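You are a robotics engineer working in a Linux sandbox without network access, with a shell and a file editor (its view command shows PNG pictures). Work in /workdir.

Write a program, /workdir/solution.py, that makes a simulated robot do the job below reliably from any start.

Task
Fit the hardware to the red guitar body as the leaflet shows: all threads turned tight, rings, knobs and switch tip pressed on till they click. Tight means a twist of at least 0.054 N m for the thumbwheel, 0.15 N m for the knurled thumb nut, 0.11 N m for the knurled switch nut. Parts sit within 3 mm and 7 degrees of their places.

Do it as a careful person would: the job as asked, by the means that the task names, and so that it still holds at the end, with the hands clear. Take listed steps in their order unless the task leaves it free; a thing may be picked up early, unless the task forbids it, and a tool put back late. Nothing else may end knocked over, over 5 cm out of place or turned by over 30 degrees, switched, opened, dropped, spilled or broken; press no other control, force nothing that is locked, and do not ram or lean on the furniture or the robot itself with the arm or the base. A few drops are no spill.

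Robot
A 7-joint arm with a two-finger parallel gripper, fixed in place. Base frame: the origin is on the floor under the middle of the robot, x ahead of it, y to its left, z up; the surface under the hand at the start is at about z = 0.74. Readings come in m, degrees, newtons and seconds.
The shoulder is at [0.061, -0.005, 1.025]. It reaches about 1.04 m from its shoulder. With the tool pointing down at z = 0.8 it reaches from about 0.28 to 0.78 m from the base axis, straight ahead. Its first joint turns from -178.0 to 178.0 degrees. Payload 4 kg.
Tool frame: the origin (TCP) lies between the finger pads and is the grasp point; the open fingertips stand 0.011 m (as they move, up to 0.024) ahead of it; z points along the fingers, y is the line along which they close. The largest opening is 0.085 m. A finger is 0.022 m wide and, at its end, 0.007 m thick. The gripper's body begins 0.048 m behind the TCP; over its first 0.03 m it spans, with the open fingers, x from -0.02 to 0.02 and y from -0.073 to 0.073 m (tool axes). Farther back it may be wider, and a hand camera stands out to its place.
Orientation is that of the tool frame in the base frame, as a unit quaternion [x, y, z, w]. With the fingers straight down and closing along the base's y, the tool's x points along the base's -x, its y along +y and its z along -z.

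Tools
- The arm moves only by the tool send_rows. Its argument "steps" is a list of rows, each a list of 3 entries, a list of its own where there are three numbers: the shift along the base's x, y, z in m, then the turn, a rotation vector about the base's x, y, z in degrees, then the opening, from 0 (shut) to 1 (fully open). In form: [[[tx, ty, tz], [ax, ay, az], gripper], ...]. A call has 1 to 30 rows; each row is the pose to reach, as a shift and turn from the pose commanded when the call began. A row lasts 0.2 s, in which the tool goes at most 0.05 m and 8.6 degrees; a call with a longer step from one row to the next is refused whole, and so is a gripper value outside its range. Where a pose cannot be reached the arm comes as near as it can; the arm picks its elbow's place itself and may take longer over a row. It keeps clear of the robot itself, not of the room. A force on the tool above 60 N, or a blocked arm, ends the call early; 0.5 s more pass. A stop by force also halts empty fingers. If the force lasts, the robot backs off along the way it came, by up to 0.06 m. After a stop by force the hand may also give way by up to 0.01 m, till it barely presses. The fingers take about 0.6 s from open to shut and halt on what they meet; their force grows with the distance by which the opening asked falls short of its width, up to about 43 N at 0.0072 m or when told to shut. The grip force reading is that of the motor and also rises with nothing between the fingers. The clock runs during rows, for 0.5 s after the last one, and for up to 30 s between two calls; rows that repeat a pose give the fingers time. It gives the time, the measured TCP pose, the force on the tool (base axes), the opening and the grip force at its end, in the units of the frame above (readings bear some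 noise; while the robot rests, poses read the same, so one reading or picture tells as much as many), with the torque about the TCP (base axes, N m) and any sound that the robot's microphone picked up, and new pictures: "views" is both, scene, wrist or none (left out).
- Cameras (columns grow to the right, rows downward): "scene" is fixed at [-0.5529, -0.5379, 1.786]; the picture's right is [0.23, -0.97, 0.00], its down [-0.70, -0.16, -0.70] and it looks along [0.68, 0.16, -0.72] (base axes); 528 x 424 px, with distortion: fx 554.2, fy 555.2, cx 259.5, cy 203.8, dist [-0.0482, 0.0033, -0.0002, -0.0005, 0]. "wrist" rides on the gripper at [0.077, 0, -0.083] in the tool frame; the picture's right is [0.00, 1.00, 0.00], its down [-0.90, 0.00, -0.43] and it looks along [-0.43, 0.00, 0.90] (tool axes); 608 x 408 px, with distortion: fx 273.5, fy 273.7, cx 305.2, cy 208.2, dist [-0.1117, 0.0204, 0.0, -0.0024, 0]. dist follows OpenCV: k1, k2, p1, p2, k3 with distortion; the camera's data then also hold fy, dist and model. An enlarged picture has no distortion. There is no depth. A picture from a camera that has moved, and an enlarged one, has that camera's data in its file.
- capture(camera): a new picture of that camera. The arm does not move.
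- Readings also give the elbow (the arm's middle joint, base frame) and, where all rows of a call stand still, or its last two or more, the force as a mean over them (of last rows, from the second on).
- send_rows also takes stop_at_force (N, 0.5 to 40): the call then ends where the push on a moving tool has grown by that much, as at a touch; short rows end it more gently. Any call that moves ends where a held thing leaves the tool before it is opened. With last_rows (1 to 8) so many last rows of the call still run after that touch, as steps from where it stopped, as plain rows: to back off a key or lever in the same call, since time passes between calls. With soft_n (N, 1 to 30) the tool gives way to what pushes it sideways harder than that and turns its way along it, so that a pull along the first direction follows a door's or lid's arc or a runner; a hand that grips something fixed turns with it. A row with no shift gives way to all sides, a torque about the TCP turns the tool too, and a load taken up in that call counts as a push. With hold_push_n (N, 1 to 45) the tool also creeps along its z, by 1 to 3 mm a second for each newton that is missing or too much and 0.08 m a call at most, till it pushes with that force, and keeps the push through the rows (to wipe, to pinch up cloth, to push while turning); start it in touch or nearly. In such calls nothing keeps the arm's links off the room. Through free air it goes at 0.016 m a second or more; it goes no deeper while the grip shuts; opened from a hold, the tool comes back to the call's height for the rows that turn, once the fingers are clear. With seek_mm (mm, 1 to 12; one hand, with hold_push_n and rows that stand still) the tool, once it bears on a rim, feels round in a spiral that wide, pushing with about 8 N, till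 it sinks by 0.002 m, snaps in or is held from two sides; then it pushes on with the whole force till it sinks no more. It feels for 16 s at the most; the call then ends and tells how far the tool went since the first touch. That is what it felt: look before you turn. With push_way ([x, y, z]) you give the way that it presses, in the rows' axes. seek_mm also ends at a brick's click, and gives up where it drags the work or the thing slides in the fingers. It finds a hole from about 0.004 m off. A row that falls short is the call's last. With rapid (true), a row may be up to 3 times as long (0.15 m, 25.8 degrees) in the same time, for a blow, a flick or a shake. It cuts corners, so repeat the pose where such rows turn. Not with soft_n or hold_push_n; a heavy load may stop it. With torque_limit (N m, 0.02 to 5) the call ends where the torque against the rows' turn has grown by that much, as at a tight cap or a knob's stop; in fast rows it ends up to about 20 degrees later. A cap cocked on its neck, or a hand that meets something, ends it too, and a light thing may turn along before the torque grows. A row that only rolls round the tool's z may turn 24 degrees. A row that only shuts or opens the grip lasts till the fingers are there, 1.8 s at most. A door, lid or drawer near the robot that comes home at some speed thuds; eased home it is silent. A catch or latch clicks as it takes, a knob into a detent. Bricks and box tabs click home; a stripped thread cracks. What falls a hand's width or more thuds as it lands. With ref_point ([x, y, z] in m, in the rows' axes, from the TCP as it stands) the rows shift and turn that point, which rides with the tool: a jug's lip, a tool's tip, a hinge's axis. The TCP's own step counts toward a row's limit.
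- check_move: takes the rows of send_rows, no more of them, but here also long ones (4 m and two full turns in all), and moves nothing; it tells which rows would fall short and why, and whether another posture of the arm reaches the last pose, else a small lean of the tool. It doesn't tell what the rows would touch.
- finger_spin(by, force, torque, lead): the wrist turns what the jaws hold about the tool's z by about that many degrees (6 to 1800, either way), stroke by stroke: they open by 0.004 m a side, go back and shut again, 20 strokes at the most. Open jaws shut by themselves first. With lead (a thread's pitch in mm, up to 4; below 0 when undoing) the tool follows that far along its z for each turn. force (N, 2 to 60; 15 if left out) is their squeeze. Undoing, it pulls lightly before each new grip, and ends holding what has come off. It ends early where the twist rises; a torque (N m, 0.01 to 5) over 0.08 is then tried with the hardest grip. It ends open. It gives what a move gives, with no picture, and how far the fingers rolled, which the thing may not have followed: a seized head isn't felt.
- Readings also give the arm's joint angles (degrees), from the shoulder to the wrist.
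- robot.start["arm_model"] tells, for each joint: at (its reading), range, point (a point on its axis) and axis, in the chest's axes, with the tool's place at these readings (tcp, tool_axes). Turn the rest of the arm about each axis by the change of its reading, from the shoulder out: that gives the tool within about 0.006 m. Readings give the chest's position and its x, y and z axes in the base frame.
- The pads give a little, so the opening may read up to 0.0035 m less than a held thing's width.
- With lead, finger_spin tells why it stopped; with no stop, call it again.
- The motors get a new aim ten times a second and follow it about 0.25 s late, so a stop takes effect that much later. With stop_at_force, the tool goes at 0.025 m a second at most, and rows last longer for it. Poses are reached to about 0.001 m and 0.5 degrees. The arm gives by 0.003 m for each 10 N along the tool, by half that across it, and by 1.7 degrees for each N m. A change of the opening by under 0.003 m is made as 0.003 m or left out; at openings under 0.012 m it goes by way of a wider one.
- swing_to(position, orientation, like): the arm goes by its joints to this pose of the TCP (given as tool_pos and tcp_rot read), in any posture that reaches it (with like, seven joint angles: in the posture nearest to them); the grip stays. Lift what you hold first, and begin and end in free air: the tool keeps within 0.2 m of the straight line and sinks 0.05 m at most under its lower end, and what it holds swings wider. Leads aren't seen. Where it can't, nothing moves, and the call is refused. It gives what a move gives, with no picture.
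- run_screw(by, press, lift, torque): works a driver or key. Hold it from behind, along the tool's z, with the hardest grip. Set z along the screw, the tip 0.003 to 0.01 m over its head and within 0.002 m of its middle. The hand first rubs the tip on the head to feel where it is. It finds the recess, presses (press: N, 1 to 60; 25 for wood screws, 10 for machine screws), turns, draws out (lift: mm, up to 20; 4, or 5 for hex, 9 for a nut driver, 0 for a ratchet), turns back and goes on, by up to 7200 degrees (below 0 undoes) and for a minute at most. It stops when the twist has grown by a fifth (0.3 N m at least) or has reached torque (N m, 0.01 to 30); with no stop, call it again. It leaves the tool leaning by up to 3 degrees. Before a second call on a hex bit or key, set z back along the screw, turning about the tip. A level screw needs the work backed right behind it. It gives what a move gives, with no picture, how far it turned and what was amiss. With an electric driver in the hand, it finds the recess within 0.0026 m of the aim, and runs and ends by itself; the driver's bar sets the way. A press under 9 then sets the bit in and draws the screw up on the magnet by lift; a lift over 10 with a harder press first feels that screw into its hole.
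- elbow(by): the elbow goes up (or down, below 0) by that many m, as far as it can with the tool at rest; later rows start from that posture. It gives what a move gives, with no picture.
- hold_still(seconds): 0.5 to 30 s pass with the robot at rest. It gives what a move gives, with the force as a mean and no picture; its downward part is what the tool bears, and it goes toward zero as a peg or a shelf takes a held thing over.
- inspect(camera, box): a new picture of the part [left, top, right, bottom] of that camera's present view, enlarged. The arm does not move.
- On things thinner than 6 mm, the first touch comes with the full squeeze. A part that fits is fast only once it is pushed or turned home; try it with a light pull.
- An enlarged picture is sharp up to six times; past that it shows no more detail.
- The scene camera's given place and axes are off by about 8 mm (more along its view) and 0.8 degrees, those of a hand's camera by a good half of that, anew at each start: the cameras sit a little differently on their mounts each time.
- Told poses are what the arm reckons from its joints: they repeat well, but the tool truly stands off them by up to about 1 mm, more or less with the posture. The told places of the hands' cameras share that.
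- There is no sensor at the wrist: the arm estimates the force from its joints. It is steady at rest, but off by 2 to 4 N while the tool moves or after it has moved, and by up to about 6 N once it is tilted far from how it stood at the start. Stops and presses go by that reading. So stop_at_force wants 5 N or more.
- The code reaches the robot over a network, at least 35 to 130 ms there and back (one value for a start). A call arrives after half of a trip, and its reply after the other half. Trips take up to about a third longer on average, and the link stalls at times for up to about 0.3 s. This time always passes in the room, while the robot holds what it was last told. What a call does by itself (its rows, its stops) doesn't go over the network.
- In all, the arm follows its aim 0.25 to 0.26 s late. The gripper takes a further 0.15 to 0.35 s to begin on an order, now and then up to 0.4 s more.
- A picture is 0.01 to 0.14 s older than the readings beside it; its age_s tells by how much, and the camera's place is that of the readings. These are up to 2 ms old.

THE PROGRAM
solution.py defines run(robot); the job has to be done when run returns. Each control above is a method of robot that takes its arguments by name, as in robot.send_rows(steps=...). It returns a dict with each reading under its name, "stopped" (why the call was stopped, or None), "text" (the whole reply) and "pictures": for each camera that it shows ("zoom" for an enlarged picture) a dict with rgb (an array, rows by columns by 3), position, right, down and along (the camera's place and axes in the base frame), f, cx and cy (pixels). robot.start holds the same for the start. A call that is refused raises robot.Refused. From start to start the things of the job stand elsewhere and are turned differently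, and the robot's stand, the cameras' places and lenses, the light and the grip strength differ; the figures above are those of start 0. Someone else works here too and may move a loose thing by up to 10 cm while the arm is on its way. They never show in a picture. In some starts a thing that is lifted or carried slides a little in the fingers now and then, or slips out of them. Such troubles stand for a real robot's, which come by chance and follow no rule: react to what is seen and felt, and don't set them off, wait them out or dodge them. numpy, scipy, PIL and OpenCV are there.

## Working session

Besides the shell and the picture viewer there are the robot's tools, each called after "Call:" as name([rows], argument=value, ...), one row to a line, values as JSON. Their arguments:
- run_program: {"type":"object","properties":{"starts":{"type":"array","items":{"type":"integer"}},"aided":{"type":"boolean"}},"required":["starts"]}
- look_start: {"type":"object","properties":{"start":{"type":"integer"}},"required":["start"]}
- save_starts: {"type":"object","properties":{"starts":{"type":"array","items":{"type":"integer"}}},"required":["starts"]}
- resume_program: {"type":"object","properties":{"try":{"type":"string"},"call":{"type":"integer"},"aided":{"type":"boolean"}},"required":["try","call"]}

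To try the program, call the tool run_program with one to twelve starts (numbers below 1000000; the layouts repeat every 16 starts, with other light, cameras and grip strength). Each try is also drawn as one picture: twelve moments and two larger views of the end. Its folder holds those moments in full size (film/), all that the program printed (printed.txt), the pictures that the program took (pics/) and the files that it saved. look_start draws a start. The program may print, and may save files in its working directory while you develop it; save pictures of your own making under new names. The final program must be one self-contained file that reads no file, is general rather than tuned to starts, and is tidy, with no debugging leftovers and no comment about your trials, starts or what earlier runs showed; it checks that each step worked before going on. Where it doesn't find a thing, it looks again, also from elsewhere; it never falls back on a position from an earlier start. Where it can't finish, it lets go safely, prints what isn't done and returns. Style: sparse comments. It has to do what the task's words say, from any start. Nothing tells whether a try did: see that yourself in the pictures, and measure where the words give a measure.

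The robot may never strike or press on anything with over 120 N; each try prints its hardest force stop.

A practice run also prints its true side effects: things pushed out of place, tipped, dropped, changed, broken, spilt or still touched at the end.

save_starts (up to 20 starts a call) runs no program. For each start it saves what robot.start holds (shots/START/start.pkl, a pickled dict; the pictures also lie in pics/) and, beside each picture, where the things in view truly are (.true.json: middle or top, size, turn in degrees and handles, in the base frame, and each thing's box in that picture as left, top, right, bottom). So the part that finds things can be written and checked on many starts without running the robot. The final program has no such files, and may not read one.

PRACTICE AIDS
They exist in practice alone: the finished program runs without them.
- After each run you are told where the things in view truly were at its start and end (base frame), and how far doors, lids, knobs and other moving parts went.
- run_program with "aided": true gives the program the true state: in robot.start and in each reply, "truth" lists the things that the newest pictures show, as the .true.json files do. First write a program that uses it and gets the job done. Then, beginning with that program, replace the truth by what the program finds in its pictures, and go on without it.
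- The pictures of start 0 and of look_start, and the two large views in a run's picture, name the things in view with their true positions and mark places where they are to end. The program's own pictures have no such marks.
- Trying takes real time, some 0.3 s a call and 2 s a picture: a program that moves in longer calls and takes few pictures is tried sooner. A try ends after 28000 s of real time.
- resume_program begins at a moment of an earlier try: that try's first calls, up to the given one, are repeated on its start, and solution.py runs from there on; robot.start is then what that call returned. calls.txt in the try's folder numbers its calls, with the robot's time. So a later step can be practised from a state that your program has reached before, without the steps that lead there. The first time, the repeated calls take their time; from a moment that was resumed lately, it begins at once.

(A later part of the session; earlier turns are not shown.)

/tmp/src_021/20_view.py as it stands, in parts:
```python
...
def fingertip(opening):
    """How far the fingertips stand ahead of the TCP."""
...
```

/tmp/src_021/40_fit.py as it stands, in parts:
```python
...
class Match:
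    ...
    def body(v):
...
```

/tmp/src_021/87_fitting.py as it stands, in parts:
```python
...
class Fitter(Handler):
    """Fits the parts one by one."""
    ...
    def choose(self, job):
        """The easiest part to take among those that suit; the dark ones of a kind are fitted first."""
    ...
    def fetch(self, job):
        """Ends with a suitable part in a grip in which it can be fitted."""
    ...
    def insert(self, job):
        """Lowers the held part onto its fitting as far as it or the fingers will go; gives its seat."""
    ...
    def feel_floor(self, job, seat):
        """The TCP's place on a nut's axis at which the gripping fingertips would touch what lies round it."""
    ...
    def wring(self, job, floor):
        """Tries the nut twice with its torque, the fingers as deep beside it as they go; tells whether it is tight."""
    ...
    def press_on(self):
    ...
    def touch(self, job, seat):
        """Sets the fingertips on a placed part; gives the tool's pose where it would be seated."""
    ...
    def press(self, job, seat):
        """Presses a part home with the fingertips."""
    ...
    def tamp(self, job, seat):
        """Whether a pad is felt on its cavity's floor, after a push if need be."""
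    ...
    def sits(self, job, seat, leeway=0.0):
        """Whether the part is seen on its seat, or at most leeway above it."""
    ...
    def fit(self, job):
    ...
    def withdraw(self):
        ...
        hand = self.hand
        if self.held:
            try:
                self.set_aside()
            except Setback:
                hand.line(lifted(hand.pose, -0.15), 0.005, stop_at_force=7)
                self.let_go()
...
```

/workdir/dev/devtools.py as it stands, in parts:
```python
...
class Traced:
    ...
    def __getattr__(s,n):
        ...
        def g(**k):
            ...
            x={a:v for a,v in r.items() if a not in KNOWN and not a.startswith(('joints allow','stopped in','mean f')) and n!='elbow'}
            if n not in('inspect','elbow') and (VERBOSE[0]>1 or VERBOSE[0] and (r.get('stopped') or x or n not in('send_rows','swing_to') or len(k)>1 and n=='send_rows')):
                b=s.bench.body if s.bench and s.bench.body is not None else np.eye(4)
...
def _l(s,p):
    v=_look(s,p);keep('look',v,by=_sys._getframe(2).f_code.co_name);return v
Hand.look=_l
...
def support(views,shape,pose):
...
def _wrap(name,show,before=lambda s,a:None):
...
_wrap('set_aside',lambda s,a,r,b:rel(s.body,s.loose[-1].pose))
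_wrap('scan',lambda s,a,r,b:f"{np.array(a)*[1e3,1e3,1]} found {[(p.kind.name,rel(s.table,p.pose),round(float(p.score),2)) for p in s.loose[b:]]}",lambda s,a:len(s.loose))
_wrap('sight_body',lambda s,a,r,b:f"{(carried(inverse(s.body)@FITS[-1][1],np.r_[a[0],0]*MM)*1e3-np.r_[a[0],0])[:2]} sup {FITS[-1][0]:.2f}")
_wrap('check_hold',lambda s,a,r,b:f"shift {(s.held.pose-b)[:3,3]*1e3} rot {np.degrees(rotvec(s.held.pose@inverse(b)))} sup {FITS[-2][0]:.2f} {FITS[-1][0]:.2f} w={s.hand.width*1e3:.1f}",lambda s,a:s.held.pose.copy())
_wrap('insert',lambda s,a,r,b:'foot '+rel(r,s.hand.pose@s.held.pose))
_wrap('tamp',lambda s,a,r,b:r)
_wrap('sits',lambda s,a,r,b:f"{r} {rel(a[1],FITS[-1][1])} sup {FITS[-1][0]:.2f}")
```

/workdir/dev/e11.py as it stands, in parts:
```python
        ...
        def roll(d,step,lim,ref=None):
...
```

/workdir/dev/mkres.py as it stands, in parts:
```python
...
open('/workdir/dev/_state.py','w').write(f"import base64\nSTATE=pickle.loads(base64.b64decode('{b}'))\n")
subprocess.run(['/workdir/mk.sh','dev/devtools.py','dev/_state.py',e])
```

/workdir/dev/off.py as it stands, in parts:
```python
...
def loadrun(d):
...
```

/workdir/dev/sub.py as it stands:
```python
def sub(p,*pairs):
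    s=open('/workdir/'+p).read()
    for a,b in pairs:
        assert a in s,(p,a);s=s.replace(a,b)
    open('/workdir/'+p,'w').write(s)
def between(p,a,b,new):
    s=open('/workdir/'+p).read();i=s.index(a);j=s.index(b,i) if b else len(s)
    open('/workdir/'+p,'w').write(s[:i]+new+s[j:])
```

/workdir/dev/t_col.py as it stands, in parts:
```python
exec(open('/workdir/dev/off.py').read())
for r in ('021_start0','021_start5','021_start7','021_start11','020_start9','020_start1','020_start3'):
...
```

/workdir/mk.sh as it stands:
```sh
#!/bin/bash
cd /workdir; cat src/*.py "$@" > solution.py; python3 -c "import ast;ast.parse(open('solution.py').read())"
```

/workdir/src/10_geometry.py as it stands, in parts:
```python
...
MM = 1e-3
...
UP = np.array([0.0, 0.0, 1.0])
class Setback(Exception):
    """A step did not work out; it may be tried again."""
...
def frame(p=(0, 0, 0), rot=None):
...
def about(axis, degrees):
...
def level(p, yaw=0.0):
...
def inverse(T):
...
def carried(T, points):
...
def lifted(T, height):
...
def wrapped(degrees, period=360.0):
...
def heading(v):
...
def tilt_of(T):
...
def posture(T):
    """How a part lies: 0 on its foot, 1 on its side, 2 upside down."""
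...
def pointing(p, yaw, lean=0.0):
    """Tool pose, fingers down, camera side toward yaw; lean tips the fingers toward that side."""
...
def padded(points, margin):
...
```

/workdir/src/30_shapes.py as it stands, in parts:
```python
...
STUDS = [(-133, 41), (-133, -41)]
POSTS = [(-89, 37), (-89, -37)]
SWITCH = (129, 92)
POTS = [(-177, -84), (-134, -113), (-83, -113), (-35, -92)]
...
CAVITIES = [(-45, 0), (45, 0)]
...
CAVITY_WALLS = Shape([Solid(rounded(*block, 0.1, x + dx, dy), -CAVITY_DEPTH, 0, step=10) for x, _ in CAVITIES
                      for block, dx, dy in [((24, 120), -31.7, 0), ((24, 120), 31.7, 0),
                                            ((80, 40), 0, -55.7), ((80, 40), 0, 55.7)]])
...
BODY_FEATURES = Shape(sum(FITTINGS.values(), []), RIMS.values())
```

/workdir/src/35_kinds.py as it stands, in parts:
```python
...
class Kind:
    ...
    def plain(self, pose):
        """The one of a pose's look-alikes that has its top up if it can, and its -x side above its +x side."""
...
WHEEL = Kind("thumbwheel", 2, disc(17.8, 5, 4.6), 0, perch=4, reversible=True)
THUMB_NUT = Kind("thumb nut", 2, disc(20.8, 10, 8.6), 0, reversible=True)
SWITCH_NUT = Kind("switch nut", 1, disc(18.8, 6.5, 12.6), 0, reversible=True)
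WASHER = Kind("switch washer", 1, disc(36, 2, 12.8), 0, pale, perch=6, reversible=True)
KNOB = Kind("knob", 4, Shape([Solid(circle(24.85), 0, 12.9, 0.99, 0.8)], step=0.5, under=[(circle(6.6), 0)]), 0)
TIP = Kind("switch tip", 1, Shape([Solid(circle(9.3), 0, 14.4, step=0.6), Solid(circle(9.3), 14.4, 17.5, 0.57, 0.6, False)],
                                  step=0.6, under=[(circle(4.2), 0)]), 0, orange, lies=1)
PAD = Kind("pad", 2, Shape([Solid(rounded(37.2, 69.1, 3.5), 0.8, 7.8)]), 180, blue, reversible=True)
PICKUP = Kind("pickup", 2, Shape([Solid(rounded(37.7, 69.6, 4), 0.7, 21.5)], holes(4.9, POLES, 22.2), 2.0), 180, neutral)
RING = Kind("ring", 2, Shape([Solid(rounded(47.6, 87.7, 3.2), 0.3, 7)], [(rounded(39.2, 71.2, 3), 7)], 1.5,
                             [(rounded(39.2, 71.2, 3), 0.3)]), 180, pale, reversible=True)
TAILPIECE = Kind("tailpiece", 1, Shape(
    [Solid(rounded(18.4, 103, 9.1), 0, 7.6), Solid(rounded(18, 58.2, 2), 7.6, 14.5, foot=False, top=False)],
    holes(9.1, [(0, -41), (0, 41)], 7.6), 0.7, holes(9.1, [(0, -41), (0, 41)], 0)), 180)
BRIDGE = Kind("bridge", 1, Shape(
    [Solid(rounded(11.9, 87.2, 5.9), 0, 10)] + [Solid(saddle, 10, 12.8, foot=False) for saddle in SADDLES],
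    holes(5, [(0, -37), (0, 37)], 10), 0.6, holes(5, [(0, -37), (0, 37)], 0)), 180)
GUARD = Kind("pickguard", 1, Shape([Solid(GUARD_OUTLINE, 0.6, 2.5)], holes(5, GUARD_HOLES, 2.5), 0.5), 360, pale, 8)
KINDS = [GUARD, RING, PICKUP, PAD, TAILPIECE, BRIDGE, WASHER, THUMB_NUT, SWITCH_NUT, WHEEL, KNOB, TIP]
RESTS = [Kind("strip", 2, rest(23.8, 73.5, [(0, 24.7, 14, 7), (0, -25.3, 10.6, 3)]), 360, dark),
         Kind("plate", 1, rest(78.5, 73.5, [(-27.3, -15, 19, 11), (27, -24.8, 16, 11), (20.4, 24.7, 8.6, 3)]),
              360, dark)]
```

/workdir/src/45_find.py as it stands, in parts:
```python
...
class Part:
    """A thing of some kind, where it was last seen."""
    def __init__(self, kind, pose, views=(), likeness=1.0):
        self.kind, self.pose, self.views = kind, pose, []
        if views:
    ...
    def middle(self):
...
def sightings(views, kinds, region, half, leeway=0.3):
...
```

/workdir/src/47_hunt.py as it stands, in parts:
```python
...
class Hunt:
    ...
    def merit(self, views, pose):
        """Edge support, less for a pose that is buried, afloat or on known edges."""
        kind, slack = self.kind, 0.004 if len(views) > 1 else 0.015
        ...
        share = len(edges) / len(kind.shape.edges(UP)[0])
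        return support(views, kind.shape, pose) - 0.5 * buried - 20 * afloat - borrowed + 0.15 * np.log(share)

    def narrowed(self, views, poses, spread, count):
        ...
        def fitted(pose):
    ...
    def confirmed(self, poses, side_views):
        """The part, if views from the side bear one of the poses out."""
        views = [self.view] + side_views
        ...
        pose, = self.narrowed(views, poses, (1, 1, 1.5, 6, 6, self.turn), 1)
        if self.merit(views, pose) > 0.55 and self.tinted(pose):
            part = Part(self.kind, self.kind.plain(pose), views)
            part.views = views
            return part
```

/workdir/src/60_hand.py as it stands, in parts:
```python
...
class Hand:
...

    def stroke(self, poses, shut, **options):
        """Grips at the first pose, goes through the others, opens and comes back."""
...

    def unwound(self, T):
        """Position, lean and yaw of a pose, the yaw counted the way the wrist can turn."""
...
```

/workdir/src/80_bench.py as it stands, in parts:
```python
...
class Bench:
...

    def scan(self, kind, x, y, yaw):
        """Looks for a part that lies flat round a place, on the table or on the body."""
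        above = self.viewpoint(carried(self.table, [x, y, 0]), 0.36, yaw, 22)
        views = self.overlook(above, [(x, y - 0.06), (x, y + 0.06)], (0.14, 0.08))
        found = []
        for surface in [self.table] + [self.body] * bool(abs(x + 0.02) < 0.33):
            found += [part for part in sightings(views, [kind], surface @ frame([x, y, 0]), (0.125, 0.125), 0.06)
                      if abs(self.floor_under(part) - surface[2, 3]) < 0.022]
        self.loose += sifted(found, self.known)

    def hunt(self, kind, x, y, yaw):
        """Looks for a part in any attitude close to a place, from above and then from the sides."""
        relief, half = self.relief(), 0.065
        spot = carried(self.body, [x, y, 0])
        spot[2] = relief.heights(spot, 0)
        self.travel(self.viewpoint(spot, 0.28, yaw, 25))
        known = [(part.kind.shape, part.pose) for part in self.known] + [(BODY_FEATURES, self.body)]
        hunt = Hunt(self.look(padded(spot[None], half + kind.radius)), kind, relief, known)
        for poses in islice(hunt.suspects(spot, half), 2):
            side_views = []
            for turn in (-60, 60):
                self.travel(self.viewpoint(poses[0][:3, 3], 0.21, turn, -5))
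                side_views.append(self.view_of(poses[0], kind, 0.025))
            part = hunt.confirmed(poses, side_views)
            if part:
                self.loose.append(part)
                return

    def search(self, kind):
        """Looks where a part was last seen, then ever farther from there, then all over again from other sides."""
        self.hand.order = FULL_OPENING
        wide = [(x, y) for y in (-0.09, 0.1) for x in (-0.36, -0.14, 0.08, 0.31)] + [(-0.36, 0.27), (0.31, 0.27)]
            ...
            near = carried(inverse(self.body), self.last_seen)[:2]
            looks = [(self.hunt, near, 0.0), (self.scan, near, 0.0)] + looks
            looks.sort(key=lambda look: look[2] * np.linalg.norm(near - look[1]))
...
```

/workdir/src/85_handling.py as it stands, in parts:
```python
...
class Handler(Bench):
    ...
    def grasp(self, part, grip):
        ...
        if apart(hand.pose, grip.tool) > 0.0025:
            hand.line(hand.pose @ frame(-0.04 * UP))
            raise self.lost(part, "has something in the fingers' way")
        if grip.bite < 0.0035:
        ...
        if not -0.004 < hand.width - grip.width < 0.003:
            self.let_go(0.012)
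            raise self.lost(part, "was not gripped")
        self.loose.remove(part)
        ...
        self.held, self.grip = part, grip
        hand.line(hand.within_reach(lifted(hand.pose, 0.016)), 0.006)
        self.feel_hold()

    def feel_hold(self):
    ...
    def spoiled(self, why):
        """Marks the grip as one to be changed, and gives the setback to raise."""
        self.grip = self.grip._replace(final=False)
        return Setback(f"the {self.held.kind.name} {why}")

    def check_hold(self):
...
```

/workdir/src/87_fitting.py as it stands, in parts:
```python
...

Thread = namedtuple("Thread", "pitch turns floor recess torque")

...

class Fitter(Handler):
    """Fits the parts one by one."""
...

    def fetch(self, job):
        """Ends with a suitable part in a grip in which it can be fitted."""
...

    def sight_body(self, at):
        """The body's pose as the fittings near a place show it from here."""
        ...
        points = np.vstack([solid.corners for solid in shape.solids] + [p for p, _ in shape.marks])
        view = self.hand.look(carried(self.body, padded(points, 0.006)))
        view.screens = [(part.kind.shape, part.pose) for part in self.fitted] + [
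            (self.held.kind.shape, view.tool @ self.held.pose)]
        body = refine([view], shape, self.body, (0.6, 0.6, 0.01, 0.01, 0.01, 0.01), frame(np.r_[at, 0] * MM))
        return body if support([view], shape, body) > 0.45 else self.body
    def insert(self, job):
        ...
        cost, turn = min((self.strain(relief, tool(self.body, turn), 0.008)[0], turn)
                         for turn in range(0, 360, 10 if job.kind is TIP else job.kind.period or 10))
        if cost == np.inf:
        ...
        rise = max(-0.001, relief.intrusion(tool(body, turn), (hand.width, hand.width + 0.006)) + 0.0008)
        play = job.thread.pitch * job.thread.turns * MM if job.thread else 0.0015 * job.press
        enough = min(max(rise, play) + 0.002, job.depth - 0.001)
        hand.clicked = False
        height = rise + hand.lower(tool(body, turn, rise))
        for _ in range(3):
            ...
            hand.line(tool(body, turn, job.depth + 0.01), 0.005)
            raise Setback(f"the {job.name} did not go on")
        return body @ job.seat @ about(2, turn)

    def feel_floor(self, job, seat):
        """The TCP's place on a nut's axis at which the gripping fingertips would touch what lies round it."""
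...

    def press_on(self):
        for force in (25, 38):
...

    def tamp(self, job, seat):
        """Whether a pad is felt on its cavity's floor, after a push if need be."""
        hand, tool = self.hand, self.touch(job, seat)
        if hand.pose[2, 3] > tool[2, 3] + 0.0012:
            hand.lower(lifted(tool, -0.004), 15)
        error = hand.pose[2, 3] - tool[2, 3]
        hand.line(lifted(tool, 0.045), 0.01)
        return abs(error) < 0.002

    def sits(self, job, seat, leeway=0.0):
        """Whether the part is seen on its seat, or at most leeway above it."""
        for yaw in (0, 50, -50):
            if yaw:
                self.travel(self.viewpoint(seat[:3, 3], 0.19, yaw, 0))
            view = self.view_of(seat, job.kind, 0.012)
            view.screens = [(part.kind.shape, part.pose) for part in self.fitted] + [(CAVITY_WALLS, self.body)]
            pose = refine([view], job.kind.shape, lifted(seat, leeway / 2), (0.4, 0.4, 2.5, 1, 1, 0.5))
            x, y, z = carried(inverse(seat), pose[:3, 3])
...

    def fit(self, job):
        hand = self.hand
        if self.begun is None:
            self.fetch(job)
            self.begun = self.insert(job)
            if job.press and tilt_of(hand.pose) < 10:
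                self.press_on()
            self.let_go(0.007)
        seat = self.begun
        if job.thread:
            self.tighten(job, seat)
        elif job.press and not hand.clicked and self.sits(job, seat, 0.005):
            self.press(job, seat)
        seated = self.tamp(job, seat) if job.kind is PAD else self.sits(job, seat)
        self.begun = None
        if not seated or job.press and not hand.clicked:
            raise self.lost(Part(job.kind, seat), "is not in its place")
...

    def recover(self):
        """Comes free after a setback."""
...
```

```bash
cd /workdir && python3 - <<'EOF'
import sys;sys.path.insert(0,'/workdir/dev')
from sub import *
between('src/60_hand.py','    def stroke(','    def unwound','''    def roll(self, poses, opening, **options):
        """Sets the fingers at the first pose, then goes through the others."""
        openings, self.order = [self.order] + [opening] * (len(poses) + 1), opening
        return self.send(poses[:1] + poses + poses[-1:], openings, **options)

''')
sub('src/45_find.py',('self.kind, self.pose, self.views = kind, pose, []','self.kind, self.pose, self.views, self.misses = kind, pose, [], 0'))
sub('src/85_handling.py',
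('''        hand.line(hand.within_reach(lifted(hand.pose, 0.016)), 0.006)
        self.feel_hold()
''','''        hand.line(hand.within_reach(lifted(hand.pose, 0.016)), 0.004, stop_at_force=15)
        if hand.reply["wrist_force"][2] < -10:
            raise self.lost(part, "is stuck")
        self.feel_hold()
'''))
F='src/87_fitting.py'
between(F,'Thread = namedtuple','class Fitter','''# The fingers turn a nut by sweep degrees a stroke, their tips so many mm above the body and offset from its axis.
Thread = namedtuple("Thread", "turns torque tips offset sweep")


class Job:
    """A part's place on the body; heights (mm) of the fitting's top, and of the part's foot when put on and when home."""

    def __init__(self, name, kind, at, entry, rest, home, thread=None):
        self.name, self.kind, self.at, self.thread = name, kind, at, thread
        self.seat, self.depth, self.play = level(np.r_[at, home] * MM), (entry - home) * MM, (rest - home) * MM
        self.press = rest > home and not thread


JOBS = ([Job("thumbwheel", WHEEL, at, 19.1, 5.4, 3.1, Thread(3, 0.14, 1.8, 0, 210)) for at in POSTS]
        + [Job("switch washer", WASHER, SWITCH, 21, 0, 0), Job("tailpiece", TAILPIECE, (-133, 0), 21.1, 2.1, 2.1),
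           Job("switch nut", SWITCH_NUT, SWITCH, 21, 8.1, 2, Thread(6, 0.2, 3.5, 0, 210))]
        + [Job("thumb nut", THUMB_NUT, at, 21.1, 17.7, 10, Thread(6, 0.25, 12.5, 7, 60)) for at in STUDS]
        + [Job("pad", PAD, at, 0, -20, -20) for at in CAVITIES]
        + [Job(f"{colour} pickup", PICKUP, at, 0, -12, -12) for colour, at in zip(("black", "silver"), CAVITIES)]
        + [Job("ring", RING, at, 10, 1.6, 0) for at in CAVITIES]
        + [Job("pickguard", GUARD, (48.8, -73.3), 13.2, 7, 7), Job("bridge", BRIDGE, (-89, 0), 19.1, 8.1, 8.1),
           Job("switch tip", TIP, SWITCH, 21, 13.5, 12)]
        + [Job(f"{colour} knob", KNOB, at, 12.2, 3.8, 2.3) for colour, at in zip(("black", "black", "gold", "gold"), POTS)])


''')
between(F,'    def fetch(','    def sight_body','''    def seat_under(self, job, part):
        """The job's seat, turned as the part is, if the part already lies on its fitting."""
        seat, corners = self.body @ job.seat, job.kind.corners
        turn = heading((inverse(seat) @ part.pose)[:3, 0])
        seat = seat @ about(2, turn - wrapped(turn, job.kind.period) if job.kind.period else turn)
        off = carried(inverse(seat) @ part.pose, corners) - corners
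        sunk = job.kind is PAD and np.abs(off[:, :2]).max() < 0.008 and part.middle[2] < self.body[2, 3]
        if sunk or np.abs(off[:, :2]).max() < 0.0018 and off[:, 2].max() < job.play + 0.0025:
            return seat

    def put_on(self, job):
        """Gets a suitable part onto its fitting, changing the grip as often as need be; gives its seat."""
        for _ in range(6):
            if not self.held:
                part = self.choose(job)
                seat = self.seat_under(job, part)
                if seat is not None:
                    self.loose.remove(part)
                    return seat
                self.grasp(part, self.approach(part))
            if self.grip.final:
                seat = self.insert(job)
                if job.press and tilt_of(self.hand.pose) < 10:
                    self.press_on()
                self.let_go(0.007)
                return seat
            self.set_aside()
        raise Setback(f"the {job.name} cannot be taken upright")

''')
sub(F,('''        view = self.hand.look(carried(self.body, padded(points, 0.006)))
        view.screens = [(part.kind.shape, part.pose) for part in self.fitted] + [
            (self.held.kind.shape, view.tool @ self.held.pose)]
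''','''        view = self.look(carried(self.body, padded(points, 0.006)))
        view.screens.append((self.held.kind.shape, view.tool @ self.held.pose))
'''),
('range(0, 360, 10 if job.kind is TIP else job.kind.period or 10)','range(0, 360, job.kind.period or 10)'),
('''            self.grip = self.grip._replace(final=False)
            raise Setback(f"the {job.name} cannot be brought to its place in this grip")
''','''            raise self.spoiled("cannot be brought to its place in this grip")
'''),
('''        play = job.thread.pitch * job.thread.turns * MM if job.thread else 0.0015 * job.press
        enough = min(max(rise, play) + 0.002, job.depth - 0.001)
        hand.clicked = False
''','''        stop = max(rise, job.play)
        enough = stop + np.clip((job.depth - stop) / 2, 0.002, 0.003)
        self.feel_hold()
        hand.clicked = False
'''),
('''            raise Setback(f"the {job.name} did not go on")
''','''            part.misses += 1
            raise Setback(f"the {job.name} did not go on") if part.misses % 2 else self.spoiled("does not go on")
'''),
('''            view.screens = [(part.kind.shape, part.pose) for part in self.fitted] + [(CAVITY_WALLS, self.body)]
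''','''            view.screens.append((CAVITY_WALLS, self.body))
'''))
between(F,'    def feel_floor(','    def press_on','''    def wring(self, job, tool):
        """Whether the nut bears its torque."""
        hand = self.hand
        hand.settle(tool)
        outcome = hand.ask("finger_spin", by=20, torque=job.thread.torque, lead=0.05)
        hand.open(hand.order)
        return "rose to the torque" in str(outcome)

    def tighten(self, job, seat):
        """Runs a nut down its thread with the fingers deep beside it; tells whether it came tight."""
        hand, thread, across = self.hand, job.thread, self.body[:3, 1]
        wide, shut = job.kind.width + 0.007, job.kind.width - 0.003
        axis = np.r_[seat[:2, 3], self.body[2, 3] + thread.tips * MM + fingertip(job.kind.width)]

        def tool(turn, offset=thread.offset):
            return level(axis, turn) @ pointing(across * np.copysign(offset * MM, job.at[1]), heading(across))

        def turning_to(turn):
            return [tool(a) for a in np.linspace(wrapped(heading(hand.pose[:3, 0]) - heading(across)), turn, 10)]
        hand.order = wide
        self.travel(lifted(tool(0), 0.025))
        hand.settle(lifted(tool(0), 0.019))
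        strokes, tight = 360 * thread.turns // thread.sweep, False
        for count in range(strokes + 15 if hand.lower(tool(0)) < 0.002 else 0):
            hand.roll(turning_to(thread.sweep / 2), wide)
            if hand.roll(turning_to(-thread.sweep / 2), shut, torque_limit=thread.torque + 0.08) or count >= strokes:
                hand.roll(turning_to(10), wide)
                tight = all(self.wring(job, tool(10, min(thread.offset, 3))) for _ in range(3))
                if tight:
                    break
        hand.line(lifted(hand.pose, 0.035), 0.01)
        hand.ask("elbow", by=0.2)
        return tight

''')
between(F,'    def tamp(','    def sits','''    def tamp(self, job, seat):
        """Whether a pad is felt on its cavity's floor, after pushes on its middle and its ends if need be."""
        hand = self.hand
        for y in (0, -0.022, 0.022, 0):
            tool = self.touch(job, seat @ frame([0, y, 0]))
            if hand.pose[2, 3] > tool[2, 3] + 0.0012:
                hand.lower(lifted(tool, -0.004), 15)
            error = hand.pose[2, 3] - tool[2, 3]
            hand.line(lifted(tool, 0.045), 0.01)
            if y == 0 and not 0.002 < error < job.depth - 0.003:
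                return abs(error) < 0.002
        return False

''')
between(F,'    def fit(','    def recover','''    def fit(self, job):
        hand = self.hand
        if self.begun is None:
            hand.clicked = False
            self.begun = self.put_on(job)
        seat = self.begun
        if job.press and not hand.clicked and self.sits(job, seat, 0.005):
            self.press(job, seat)
        fast = self.tighten(job, seat) if job.thread else hand.clicked or not job.press
        done = fast and (self.tamp(job, seat) if job.kind is PAD else self.sits(job, seat))
        self.begun = None
        if not done:
            raise self.lost(Part(job.kind, seat), "is not in its place")
        self.fitted.append(Part(job.kind, seat))

''')
EOF
sed -n '/def recover/,/def persist/p' src/87_fitting.py
```

```text
    def recover(self):
        """Comes free after a setback."""
        hand = self.hand
        hand.unload()
        try:
            self.feel_hold()
        except Setback as setback:
            print(f"Setback: {setback}.")
        hand.line(hand.within_reach(lifted(hand.pose, 0.01 if self.held else 0.03)), 0.01)

    def persist(self, step, *arguments):
```

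```bash
cd /workdir && python3 - <<'EOF'
import sys;sys.path.insert(0,'/workdir/dev')
from sub import *
sub('src/85_handling.py',
('''        hand.line(hand.within_reach(lifted(hand.pose, 0.016)), 0.004, stop_at_force=15)
        if hand.reply["wrist_force"][2] < -10:
            raise self.lost(part, "is stuck")
        self.feel_hold()
''','''        if hand.line(hand.within_reach(lifted(hand.pose, 0.016)), 0.004, stop_at_force=15):
            raise self.lost(part, "did not come up")
        self.feel_hold()
'''),
('''            self.let_go(0.012)
            raise self.lost(part, "was not gripped")''','''            raise self.lost(part, "was not gripped")'''),
('''            hand.line(hand.pose @ frame(-0.04 * UP))
            raise self.lost(part, "has something''','''            hand.line(hand.pose @ frame(-0.02 * UP))
            raise self.lost(part, "has something'''))
F='src/87_fitting.py'
sub(F,
('''changing the grip as often as need be; gives its seat."""''','''changing the grip as need be; gives its seat and whether it was there."""'''),
('''                    self.loose.remove(part)
                    return seat
''','''                    self.loose.remove(part)
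                    return seat, True
'''),
('''                self.let_go(0.007)
                return seat
''','''                self.let_go(0.007)
                return seat, False
'''),
('''        strokes, tight = 360 * thread.turns // thread.sweep, False
        for count in range(strokes + 15 if hand.lower(tool(0)) < 0.002 else 0):
''','''        if hand.lower(tool(0)) > 0.002:
            return False
        strokes, tight = 360 * thread.turns // thread.sweep, False
        for count in range(strokes + 15):
'''),
('''        hand.line(hand.within_reach(lifted(hand.pose, 0.01 if self.held else 0.03)), 0.01)
''','''        if self.held:
            hand.line(hand.within_reach(lifted(hand.pose, 0.01)), 0.01)
        else:
            self.let_go()
'''))
between(F,'    def fit(','    def recover','''    def fit(self, job):
        hand = self.hand
        self.begun = self.begun or self.put_on(job)
        seat, seen = self.begun
        if job.press and not hand.clicked and (seen or self.sits(job, seat, 0.005)):
            self.press(job, seat)
        fast = self.tighten(job, seat) if job.thread else hand.clicked or not job.press
        done = fast and (self.tamp(job, seat) if job.kind is PAD else seen or self.sits(job, seat))
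        self.begun = None
        if not done:
            raise self.lost(Part(job.kind, seat), "is not in its place")
        self.fitted.append(Part(job.kind, seat))
        hand.clicked = False

''')
sub('dev/devtools.py',
("or len(k)>1 and n=='send_rows')","or len(k)>1 and n=='send_rows' and 'torque_limit' not in k and k.get('stop_at_force')!=15)"),
('''_wrap('scan',lambda s,a,r,b:f"{np.array(a)*[1e3,1e3,1]} found''','''for _n in('scan','hunt'): _wrap(_n,lambda s,a,r,b:f"{np.array(a[1:])*[1e3,1e3,1]} found'''),
("_wrap('tamp',lambda s,a,r,b:r)","_wrap('tamp',lambda s,a,r,b:r)\n_wrap('tighten',lambda s,a,r,b:f'{r} calls {CALLS[0]-b}',lambda s,a:CALLS[0])"),
("sup {FITS[-2][0]:.2f} {FITS[-1][0]:.2f} w=","sup {[round(float(x),2) for x,_ in FITS[-3:]]} w="),
("_sys._getframe(2).f_code.co_name","_sys._getframe(3).f_code.co_name"))
EOF
cat > dev/t_hunt.py <<'EOF'
exec(open('/workdir/dev/off.py').read())
K={k.name:k for k in KINDS+RESTS}
def setup(r):
    D=loadrun('/workdir/runs/'+r);L={e['call']:e['view'] for e in D['log']}
    S=pickle.load(open(max(glob.glob(f'/workdir/runs/{r}/state_*.pkl'),key=lambda f:int(f.split('_')[-1][:-4])),'rb'))
    return L,S,{g:[Part(K[a[0]],a[1]) for a in S['parts'][g]] for g in('loose','fitted')}
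ims=[]
for r,kind,at,calls in (('021_start5',RING,(-45,0),(510,513,519,517)),('021_start11',TAILPIECE,(-280,80),(172,174,175,177)),('021_start11',WHEEL,(-280,80),(172,174,175,177)),('021_start11',BRIDGE,(-280,150),(172,174,175,177)),('021_start11',KNOB,(-280,80),(172,174,175,177))):
    L,S,P=setup(r);body=S['body'];c=carried(body,[at[0]*MM,at[1]*MM,0 if kind is RING else -.046])
    parts=[p for p in P['loose']+P['fitted'] if p.kind is not kind or kind not in(RING,TAILPIECE)]
    rel=Relief(body,S['leaflet'],parts);known=[(p.kind.shape,p.pose) for p in parts]+[(BODY_FEATURES,body)]
    views=[L[x] for x in calls];t=time.time()
    h=Hunt(views[0],kind,rel,known)
    for poses in islice(h.suspects(c,.065),2):
        p=h.confirmed(poses,views[1:])
        print(r,kind.name,time.time()-t,len(poses),h.merit(views[:1],poses[0]),p and (h.merit(views,p.pose),p.score,(inverse(body)@p.pose)[:3,3]*1e3,tilt_of(p.pose),p.middle,p.colour))
    print('--',time.time()-t)
EOF
python3 dev/t_hunt.py; cat dev/t_grips.py
```

```text
021_start5 ring 6.0680251121521 14 0.9467519933362457 (np.float64(0.9205140034405787), np.float64(0.9477279453705518), array([-48.81,  -1.16,   6.  ]), np.float64(12.810742867265532), array([ 0.39, -0.35,  0.8 ]), array([222.68, 203.94, 169.93], dtype=float32))
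021_start5 ring 6.257241487503052 3 0.576356138213613 (np.float64(0.6340605223304643), np.float64(0.8358749250857838), array([-118.74,   14.64,   36.29]), np.float64(76.20568498854573), array([ 0.45, -0.31,  0.82]), array([254.58, 254.55, 254.55], dtype=float32))
-- 6.2600061893463135
021_start11 tailpiece 11.52698040008545 20 0.9677485102163553 (np.float64(0.9143656515076418), np.float64(0.9477383162608732), array([-290.65,   82.86,  -38.28]), np.float64(7.757768044360772), array([ 0.62, -0.24,  0.75]), array([186.01, 193.32, 186.44], dtype=float32))
-- 11.533099889755249
021_start11 thumbwheel 1.611964225769043 12 0.8502034761566917 (np.float64(0.6864485534484148), np.float64(0.8119572414293235), array([-300.95,  106.93,  -36.81]), np.float64(84.59006125632571), array([ 0.64, -0.25,  0.75]), array([168.32, 162.39, 137.37], dtype=float32))
021_start11 thumbwheel 2.0335419178009033 7 0.5641505024979214 None
-- 2.0344154834747314
021_start11 bridge 9.056264638900757 20 0.8044862067775154 None
-- 9.062297582626343
021_start11 knob 1.8345437049865723 6 0.9989375472359888 (np.float64(0.8434003350406919), np.float64(0.8774445428638361), array([-306.07,   88.66,  -30.03]), np.float64(87.12142202194244), array([ 0.63, -0.24,  0.76]), array([184.01, 196.96, 195.51], dtype=float32))
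021_start11 knob 2.08071231842041 3 0.7801687056985739 None
-- 2.081653594970703
exec(open('/workdir/dev/off.py').read())
K={k.name:k for k in KINDS+RESTS}
class R_: pass
for s in map(int,sys.argv[1:]):
    D=loadrun(survey_dir(s));body=D['body'];zs=[e['view'] for e in D['log'] if e['tag']=='zone'];table=lifted(body,-.046)
    r=R_();r.start=pickle.load(open(f'/workdir/shots/{s}/start.pkl','rb'));h=Hand(r)
    parts=[]
    for n,P,c,sc in pickle.load(open(f'/workdir/v/find{s}.pkl','rb')):
        p=Part.__new__(Part);p.kind=K[n];p.pose=lifted(P,.001);parts.append(p)
    sides=leaflet_sides(zs,table);body=lifted(body,.001);out=[];t0=time.time()
    for p in parts:
        if p.kind in RESTS or p.kind in(WHEEL,WASHER): continue
        G=grips(p,Relief(body,sides,[q for q in parts if q is not p]),h)
        if not G: out.append(f'{p.kind.name} NONE {(carried(inverse(body),p.middle)*1e3).round()[:2]} r{np.linalg.norm((p.middle-h.shoulder)[:2]):.2f}')
        elif not any(g.final for g in G) and G[0].cost>2.5: out.append(f'{p.kind.name} lean{tilt_of(G[0].tool):.0f} c{G[0].cost:.1f} w{G[0].width*1e3:.0f} n{len(G)}')
    print(s,f'{time.time()-t0:.0f}s','; '.join(out))
```

```bash
cd /workdir && python3 - <<'EOF'
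import sys;sys.path.insert(0,'/workdir/dev')
from sub import *
sub('src/47_hunt.py',
('''less for a pose that is buried, afloat or on known edges."""''','''less for a pose that is buried, afloat, on known edges or on its side."""'''),
('''        return support(views, kind.shape, pose) - 0.5 * buried - 20 * afloat - borrowed + 0.15 * np.log(share)
''','''        doubt = 0.5 * buried + 20 * afloat + borrowed + 0.08 * (posture(pose) == 1 and kind is not TIP)
        return support(views, kind.shape, pose) + 0.15 * np.log(min(share, 1.2)) - doubt
'''),
('''        """The part, if views from the side bear one of the poses out."""''','''        """The part in the pose that views from the side bear out best."""'''),
('''        if self.merit(views, pose) > 0.55 and self.tinted(pose):
            part = Part(self.kind, self.kind.plain(pose), views)
            part.views = views
            return part
''','''        part = Part(self.kind, self.kind.plain(pose), views)
        part.views, part.score = views, self.merit(views, pose) * self.tinted(pose)
        return part
'''))
between('src/80_bench.py','    def scan(','    def search','''    def scan(self, kind, x, y, yaw):
        """Looks widely round a place for a part that lies flat, on the table or on the body."""
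        above = self.viewpoint(carried(self.table, [x, y, 0]), 0.36, yaw, 22)
        views = self.overlook(above, [(x, y - 0.06), (x, y + 0.06)], (0.14, 0.08))
        found = []
        for surface in [self.table] + [self.body] * bool(abs(x + 0.02) < 0.33):
            found += [part for part in sightings(views, [kind], surface @ frame([x, y, 0]), (0.125, 0.125), 0.06)
                      if abs(self.floor_under(part) - surface[2, 3]) < 0.022]
        for part in sifted(found, self.known):
            self.hunt(kind, *carried(inverse(self.body), part.middle)[:2], yaw, 0.025)

    def hunt(self, kind, x, y, yaw, half=0.065):
        """Looks close to a place for a part in any attitude, from above and then from the sides."""
        relief, spot, found = self.relief(), carried(self.body, [x, y, 0]), []
        spot[2] = relief.heights(spot, 0)
        self.travel(self.viewpoint(spot, 0.28, yaw, 25))
        known = [(part.kind.shape, part.pose) for part in self.known] + [(BODY_FEATURES, self.body)]
        hunt = Hunt(self.look(padded(spot[None], half + kind.radius)), kind, relief, known)
        for poses in islice(hunt.suspects(spot, half), 3):
            side_views = []
            for turn in (-60, 60):
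                self.travel(self.viewpoint(poses[0][:3, 3], 0.21, turn, -5))
                side_views.append(self.view_of(poses[0], kind, 0.025))
            found.append(hunt.confirmed(poses, side_views))
            if found[-1].score > 0.8:
                break
        best = max(found, key=lambda part: part.score, default=None)
        if best and best.score > (0.5 if yaw else 0.62):
            self.loose.append(best)

''')
sub('src/80_bench.py',('[(self.hunt, near, 0.0), (self.scan, near, 0.0)]','[(self.scan, near, 0.0), (self.hunt, near, 0.0)]'))
sub('dev/devtools.py',('''f"{np.array(a[1:])*[1e3,1e3,1]} found''','''f"{np.array(a[1:4])*[1e3,1e3,1]} found'''))
open('dev/devtools.py','a').write('''_conf=Hunt.confirmed
def _c(s,poses,sv):
    p=_conf(s,poses,sv);print(f'   suspect n={len(poses)} top={s.merit([s.view],poses[0]):.2f} score={p.score:.2f} at {carried(s.relief.back,p.middle)*1e3} z.up={p.pose[2,2]:.2f}');return p
Hunt.confirmed=_c
''')
EOF
python3 dev/t_grips.py 1 2 6 8 11 12
cat > dev/t_post.py <<'EOF'
exec(open('/workdir/dev/off.py').read())
K={k.name:k for k in KINDS+RESTS}
class R_: pass
S=pickle.load(open(sorted(glob.glob('/workdir/runs/021_start0/state_*.pkl'))[0],'rb'))
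r=R_();r.start=pickle.load(open('/workdir/shots/0/start.pkl','rb'))
for kind,i in [(k,1) for k in (WHEEL,THUMB_NUT,SWITCH_NUT,KNOB,PAD,PICKUP,TIP,BRIDGE)]+[(KNOB,2),(PICKUP,2),(TIP,0)]:
  for yaw in (0,100):
    f=Fitter(r);f.body,f.leaflet=S['body'],S['leaflet'];out=[];t=time.time()
    p=Part(kind,kind.plain(f.table@level([-.33,.05,0],yaw)@kind.postures[i]))
    for n in range(5):
        G=grips(p,f.relief(),f.hand)
        if not G: out.append('NONE');break
        g=G[0];out.append(f'p{posture(p.pose)} t{tilt_of(g.tool):.0f} c{g.cost:.1f} b{g.bite*1e3:.1f}')
        if g.final:break
        f.held=Part(kind,g.held);f.grip=g;f.hand.reply=dict(f.hand.reply,grip_width=g.width)
        for k,l in enumerate(kind.preferred):
            pl=f.resting_places(l)
            if pl:break
        if not pl: out.append('NOPLACE');break
        pose,rise=next((q for q in pl if any(g.cost<6+7*k for g in grips(Part(kind,q[0]),f.relief(),f.hand))),pl[0])
        out.append(f'[lay t{tilt_of(pose@inverse(g.held)):.0f} rise{rise*1e3:.1f}]');p=Part(kind,kind.plain(pose));f.held=None
    print(kind.name,yaw,f'{time.time()-t:.0f}s',' '.join(out))
EOF
python3 dev/t_post.py
```

```text
1 3s ring lean0 c7.8 w48 n45; ring lean10 c8.9 w48 n43; knob lean20 c8.0 w25 n51; knob lean54 c10.1 w25 n6; bridge lean20 c9.2 w12 n1; switch tip lean0 c7.2 w17 n44
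2 2s ring lean0 c9.0 w8 n36; knob lean10 c7.5 w25 n102; knob lean10 c7.5 w25 n116; switch tip lean0 c7.3 w17 n43; tailpiece lean30 c8.9 w58 n11; pickup lean30 c10.2 w38 n14
6 3s pad lean20 c8.4 w38 n36; switch tip lean0 c7.2 w17 n27; bridge lean20 c8.2 w12 n24; knob lean10 c7.5 w25 n105; tailpiece lean32 c13.3 w18 n34
8 2s pad lean0 c7.3 w70 n32; knob lean20 c8.0 w25 n67; ring lean0 c9.2 w8 n31; switch nut lean15 c8.6 w19 n20; bridge lean20 c12.6 w12 n1; switch tip lean10 c7.5 w17 n26
11 2s ring lean0 c8.3 w48 n50; knob lean10 c7.5 w25 n92; bridge lean10 c9.4 w12 n7; switch tip lean30 c8.5 w17 n2
12 2s ring lean38 c9.1 w48 n18; ring lean0 c9.3 w8 n29; bridge lean20 c8.5 w12 n36; switch tip lean0 c7.0 w9 n25; tailpiece lean15 c8.6 w58 n4
thumbwheel 0 2s p1 t0 c14.7 b16.3 [lay t0 rise0.0] p1 t64 c10.9 b16.3 [lay t26 rise4.0] p0 t0 c0.3 b4.6
thumbwheel 100 2s p1 t0 c14.4 b16.3 [lay t0 rise0.0] p1 t64 c10.9 b16.3 [lay t26 rise4.0] p0 t0 c0.3 b4.6
thumb nut 0 1s p1 t0 c14.8 b19.3 [lay t0 rise0.0] p1 t46 c9.9 b19.3 [lay t44 rise3.4] p0 t0 c0.0 b7.5
thumb nut 100 1s p1 t0 c14.5 b19.3 [lay t0 rise0.0] p1 t46 c9.9 b19.3 [lay t44 rise3.4] p0 t0 c0.0 b7.5
switch nut 0 2s p1 t0 c14.7 b17.3 [lay t0 rise0.0] p1 t54 c10.5 b16.4 [lay t36 rise4.4] p0 t0 c0.0 b5.5
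switch nut 100 2s p1 t0 c14.4 b17.3 [lay t0 rise0.0] p1 t54 c10.5 b16.4 [lay t36 rise4.4] p0 t0 c0.0 b5.5
knob 0 1s p1 t46 c10.6 b16.3 [lay t44 rise3.4] p0 t0 c0.0 b10.5
knob 100 2s p1 t0 c14.4 b22.4 [lay t0 rise0.0] p1 t46 c10.6 b22.4 [lay t44 rise3.4] p0 t0 c0.0 b10.5
pad 0 1s p1 t0 c14.8 b28.6 [lay t0 rise0.0] p1 t54 c10.4 b28.6 [lay t36 rise3.1] p0 t0 c0.6 b6.0
pad 100 1s p1 t0 c14.4 b28.6 [lay t0 rise0.0] p1 t54 c10.4 b28.6 [lay t36 rise3.1] p0 t0 c0.6 b6.0
pickup 0 0s p1 t46 c10.2 b23.9 [lay t44 rise3.3] p0 t0 c0.3 b8.2
pickup 100 1s p1 t0 c14.2 b28.9 [lay t0 rise0.0] p1 t46 c10.4 b28.9 [lay t44 rise3.3] p0 t0 c0.3 b8.2
switch tip 0 0s p1 t0 c7.3 b8.5 [lay t0 rise0.0] p1 t54 c3.5 b8.5
switch tip 100 2s p1 t0 c7.2 b8.5 [lay t0 rise0.0] p1 t54 c3.7 b8.5
bridge 0 0s NONE
bridge 100 0s NONE
knob 0 1s p2 t46 c16.6 b11.4 [lay t44 rise3.0] p1 t46 c9.9 b22.4 [lay t44 rise3.4] p0 t0 c0.0 b10.5
knob 100 1s p2 t46 c16.6 b11.4 [lay t44 rise3.0] p1 t46 c9.9 b22.4 [lay t44 rise3.4] p0 t0 c0.0 b10.5
pickup 0 0s p2 t30 c16.0 b20.0 [lay t60 rise0.0] p1 t46 c10.0 b28.9 [lay t44 rise3.3] p0 t0 c0.3 b8.2
pickup 100 0s p2 t30 c16.8 b20.0 [lay t60 rise0.0] p1 t46 c10.0 b28.9 [lay t44 rise3.3] p0 t0 c0.3 b8.2
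switch tip 0 0s p0 t0 c0.0 b10.0
switch tip 100 0s p0 t0 c0.0 b10.0
```

```bash
cd /workdir && ./mk.sh dev/devtools.py dev/e10.py
```

```text
(no output)
```

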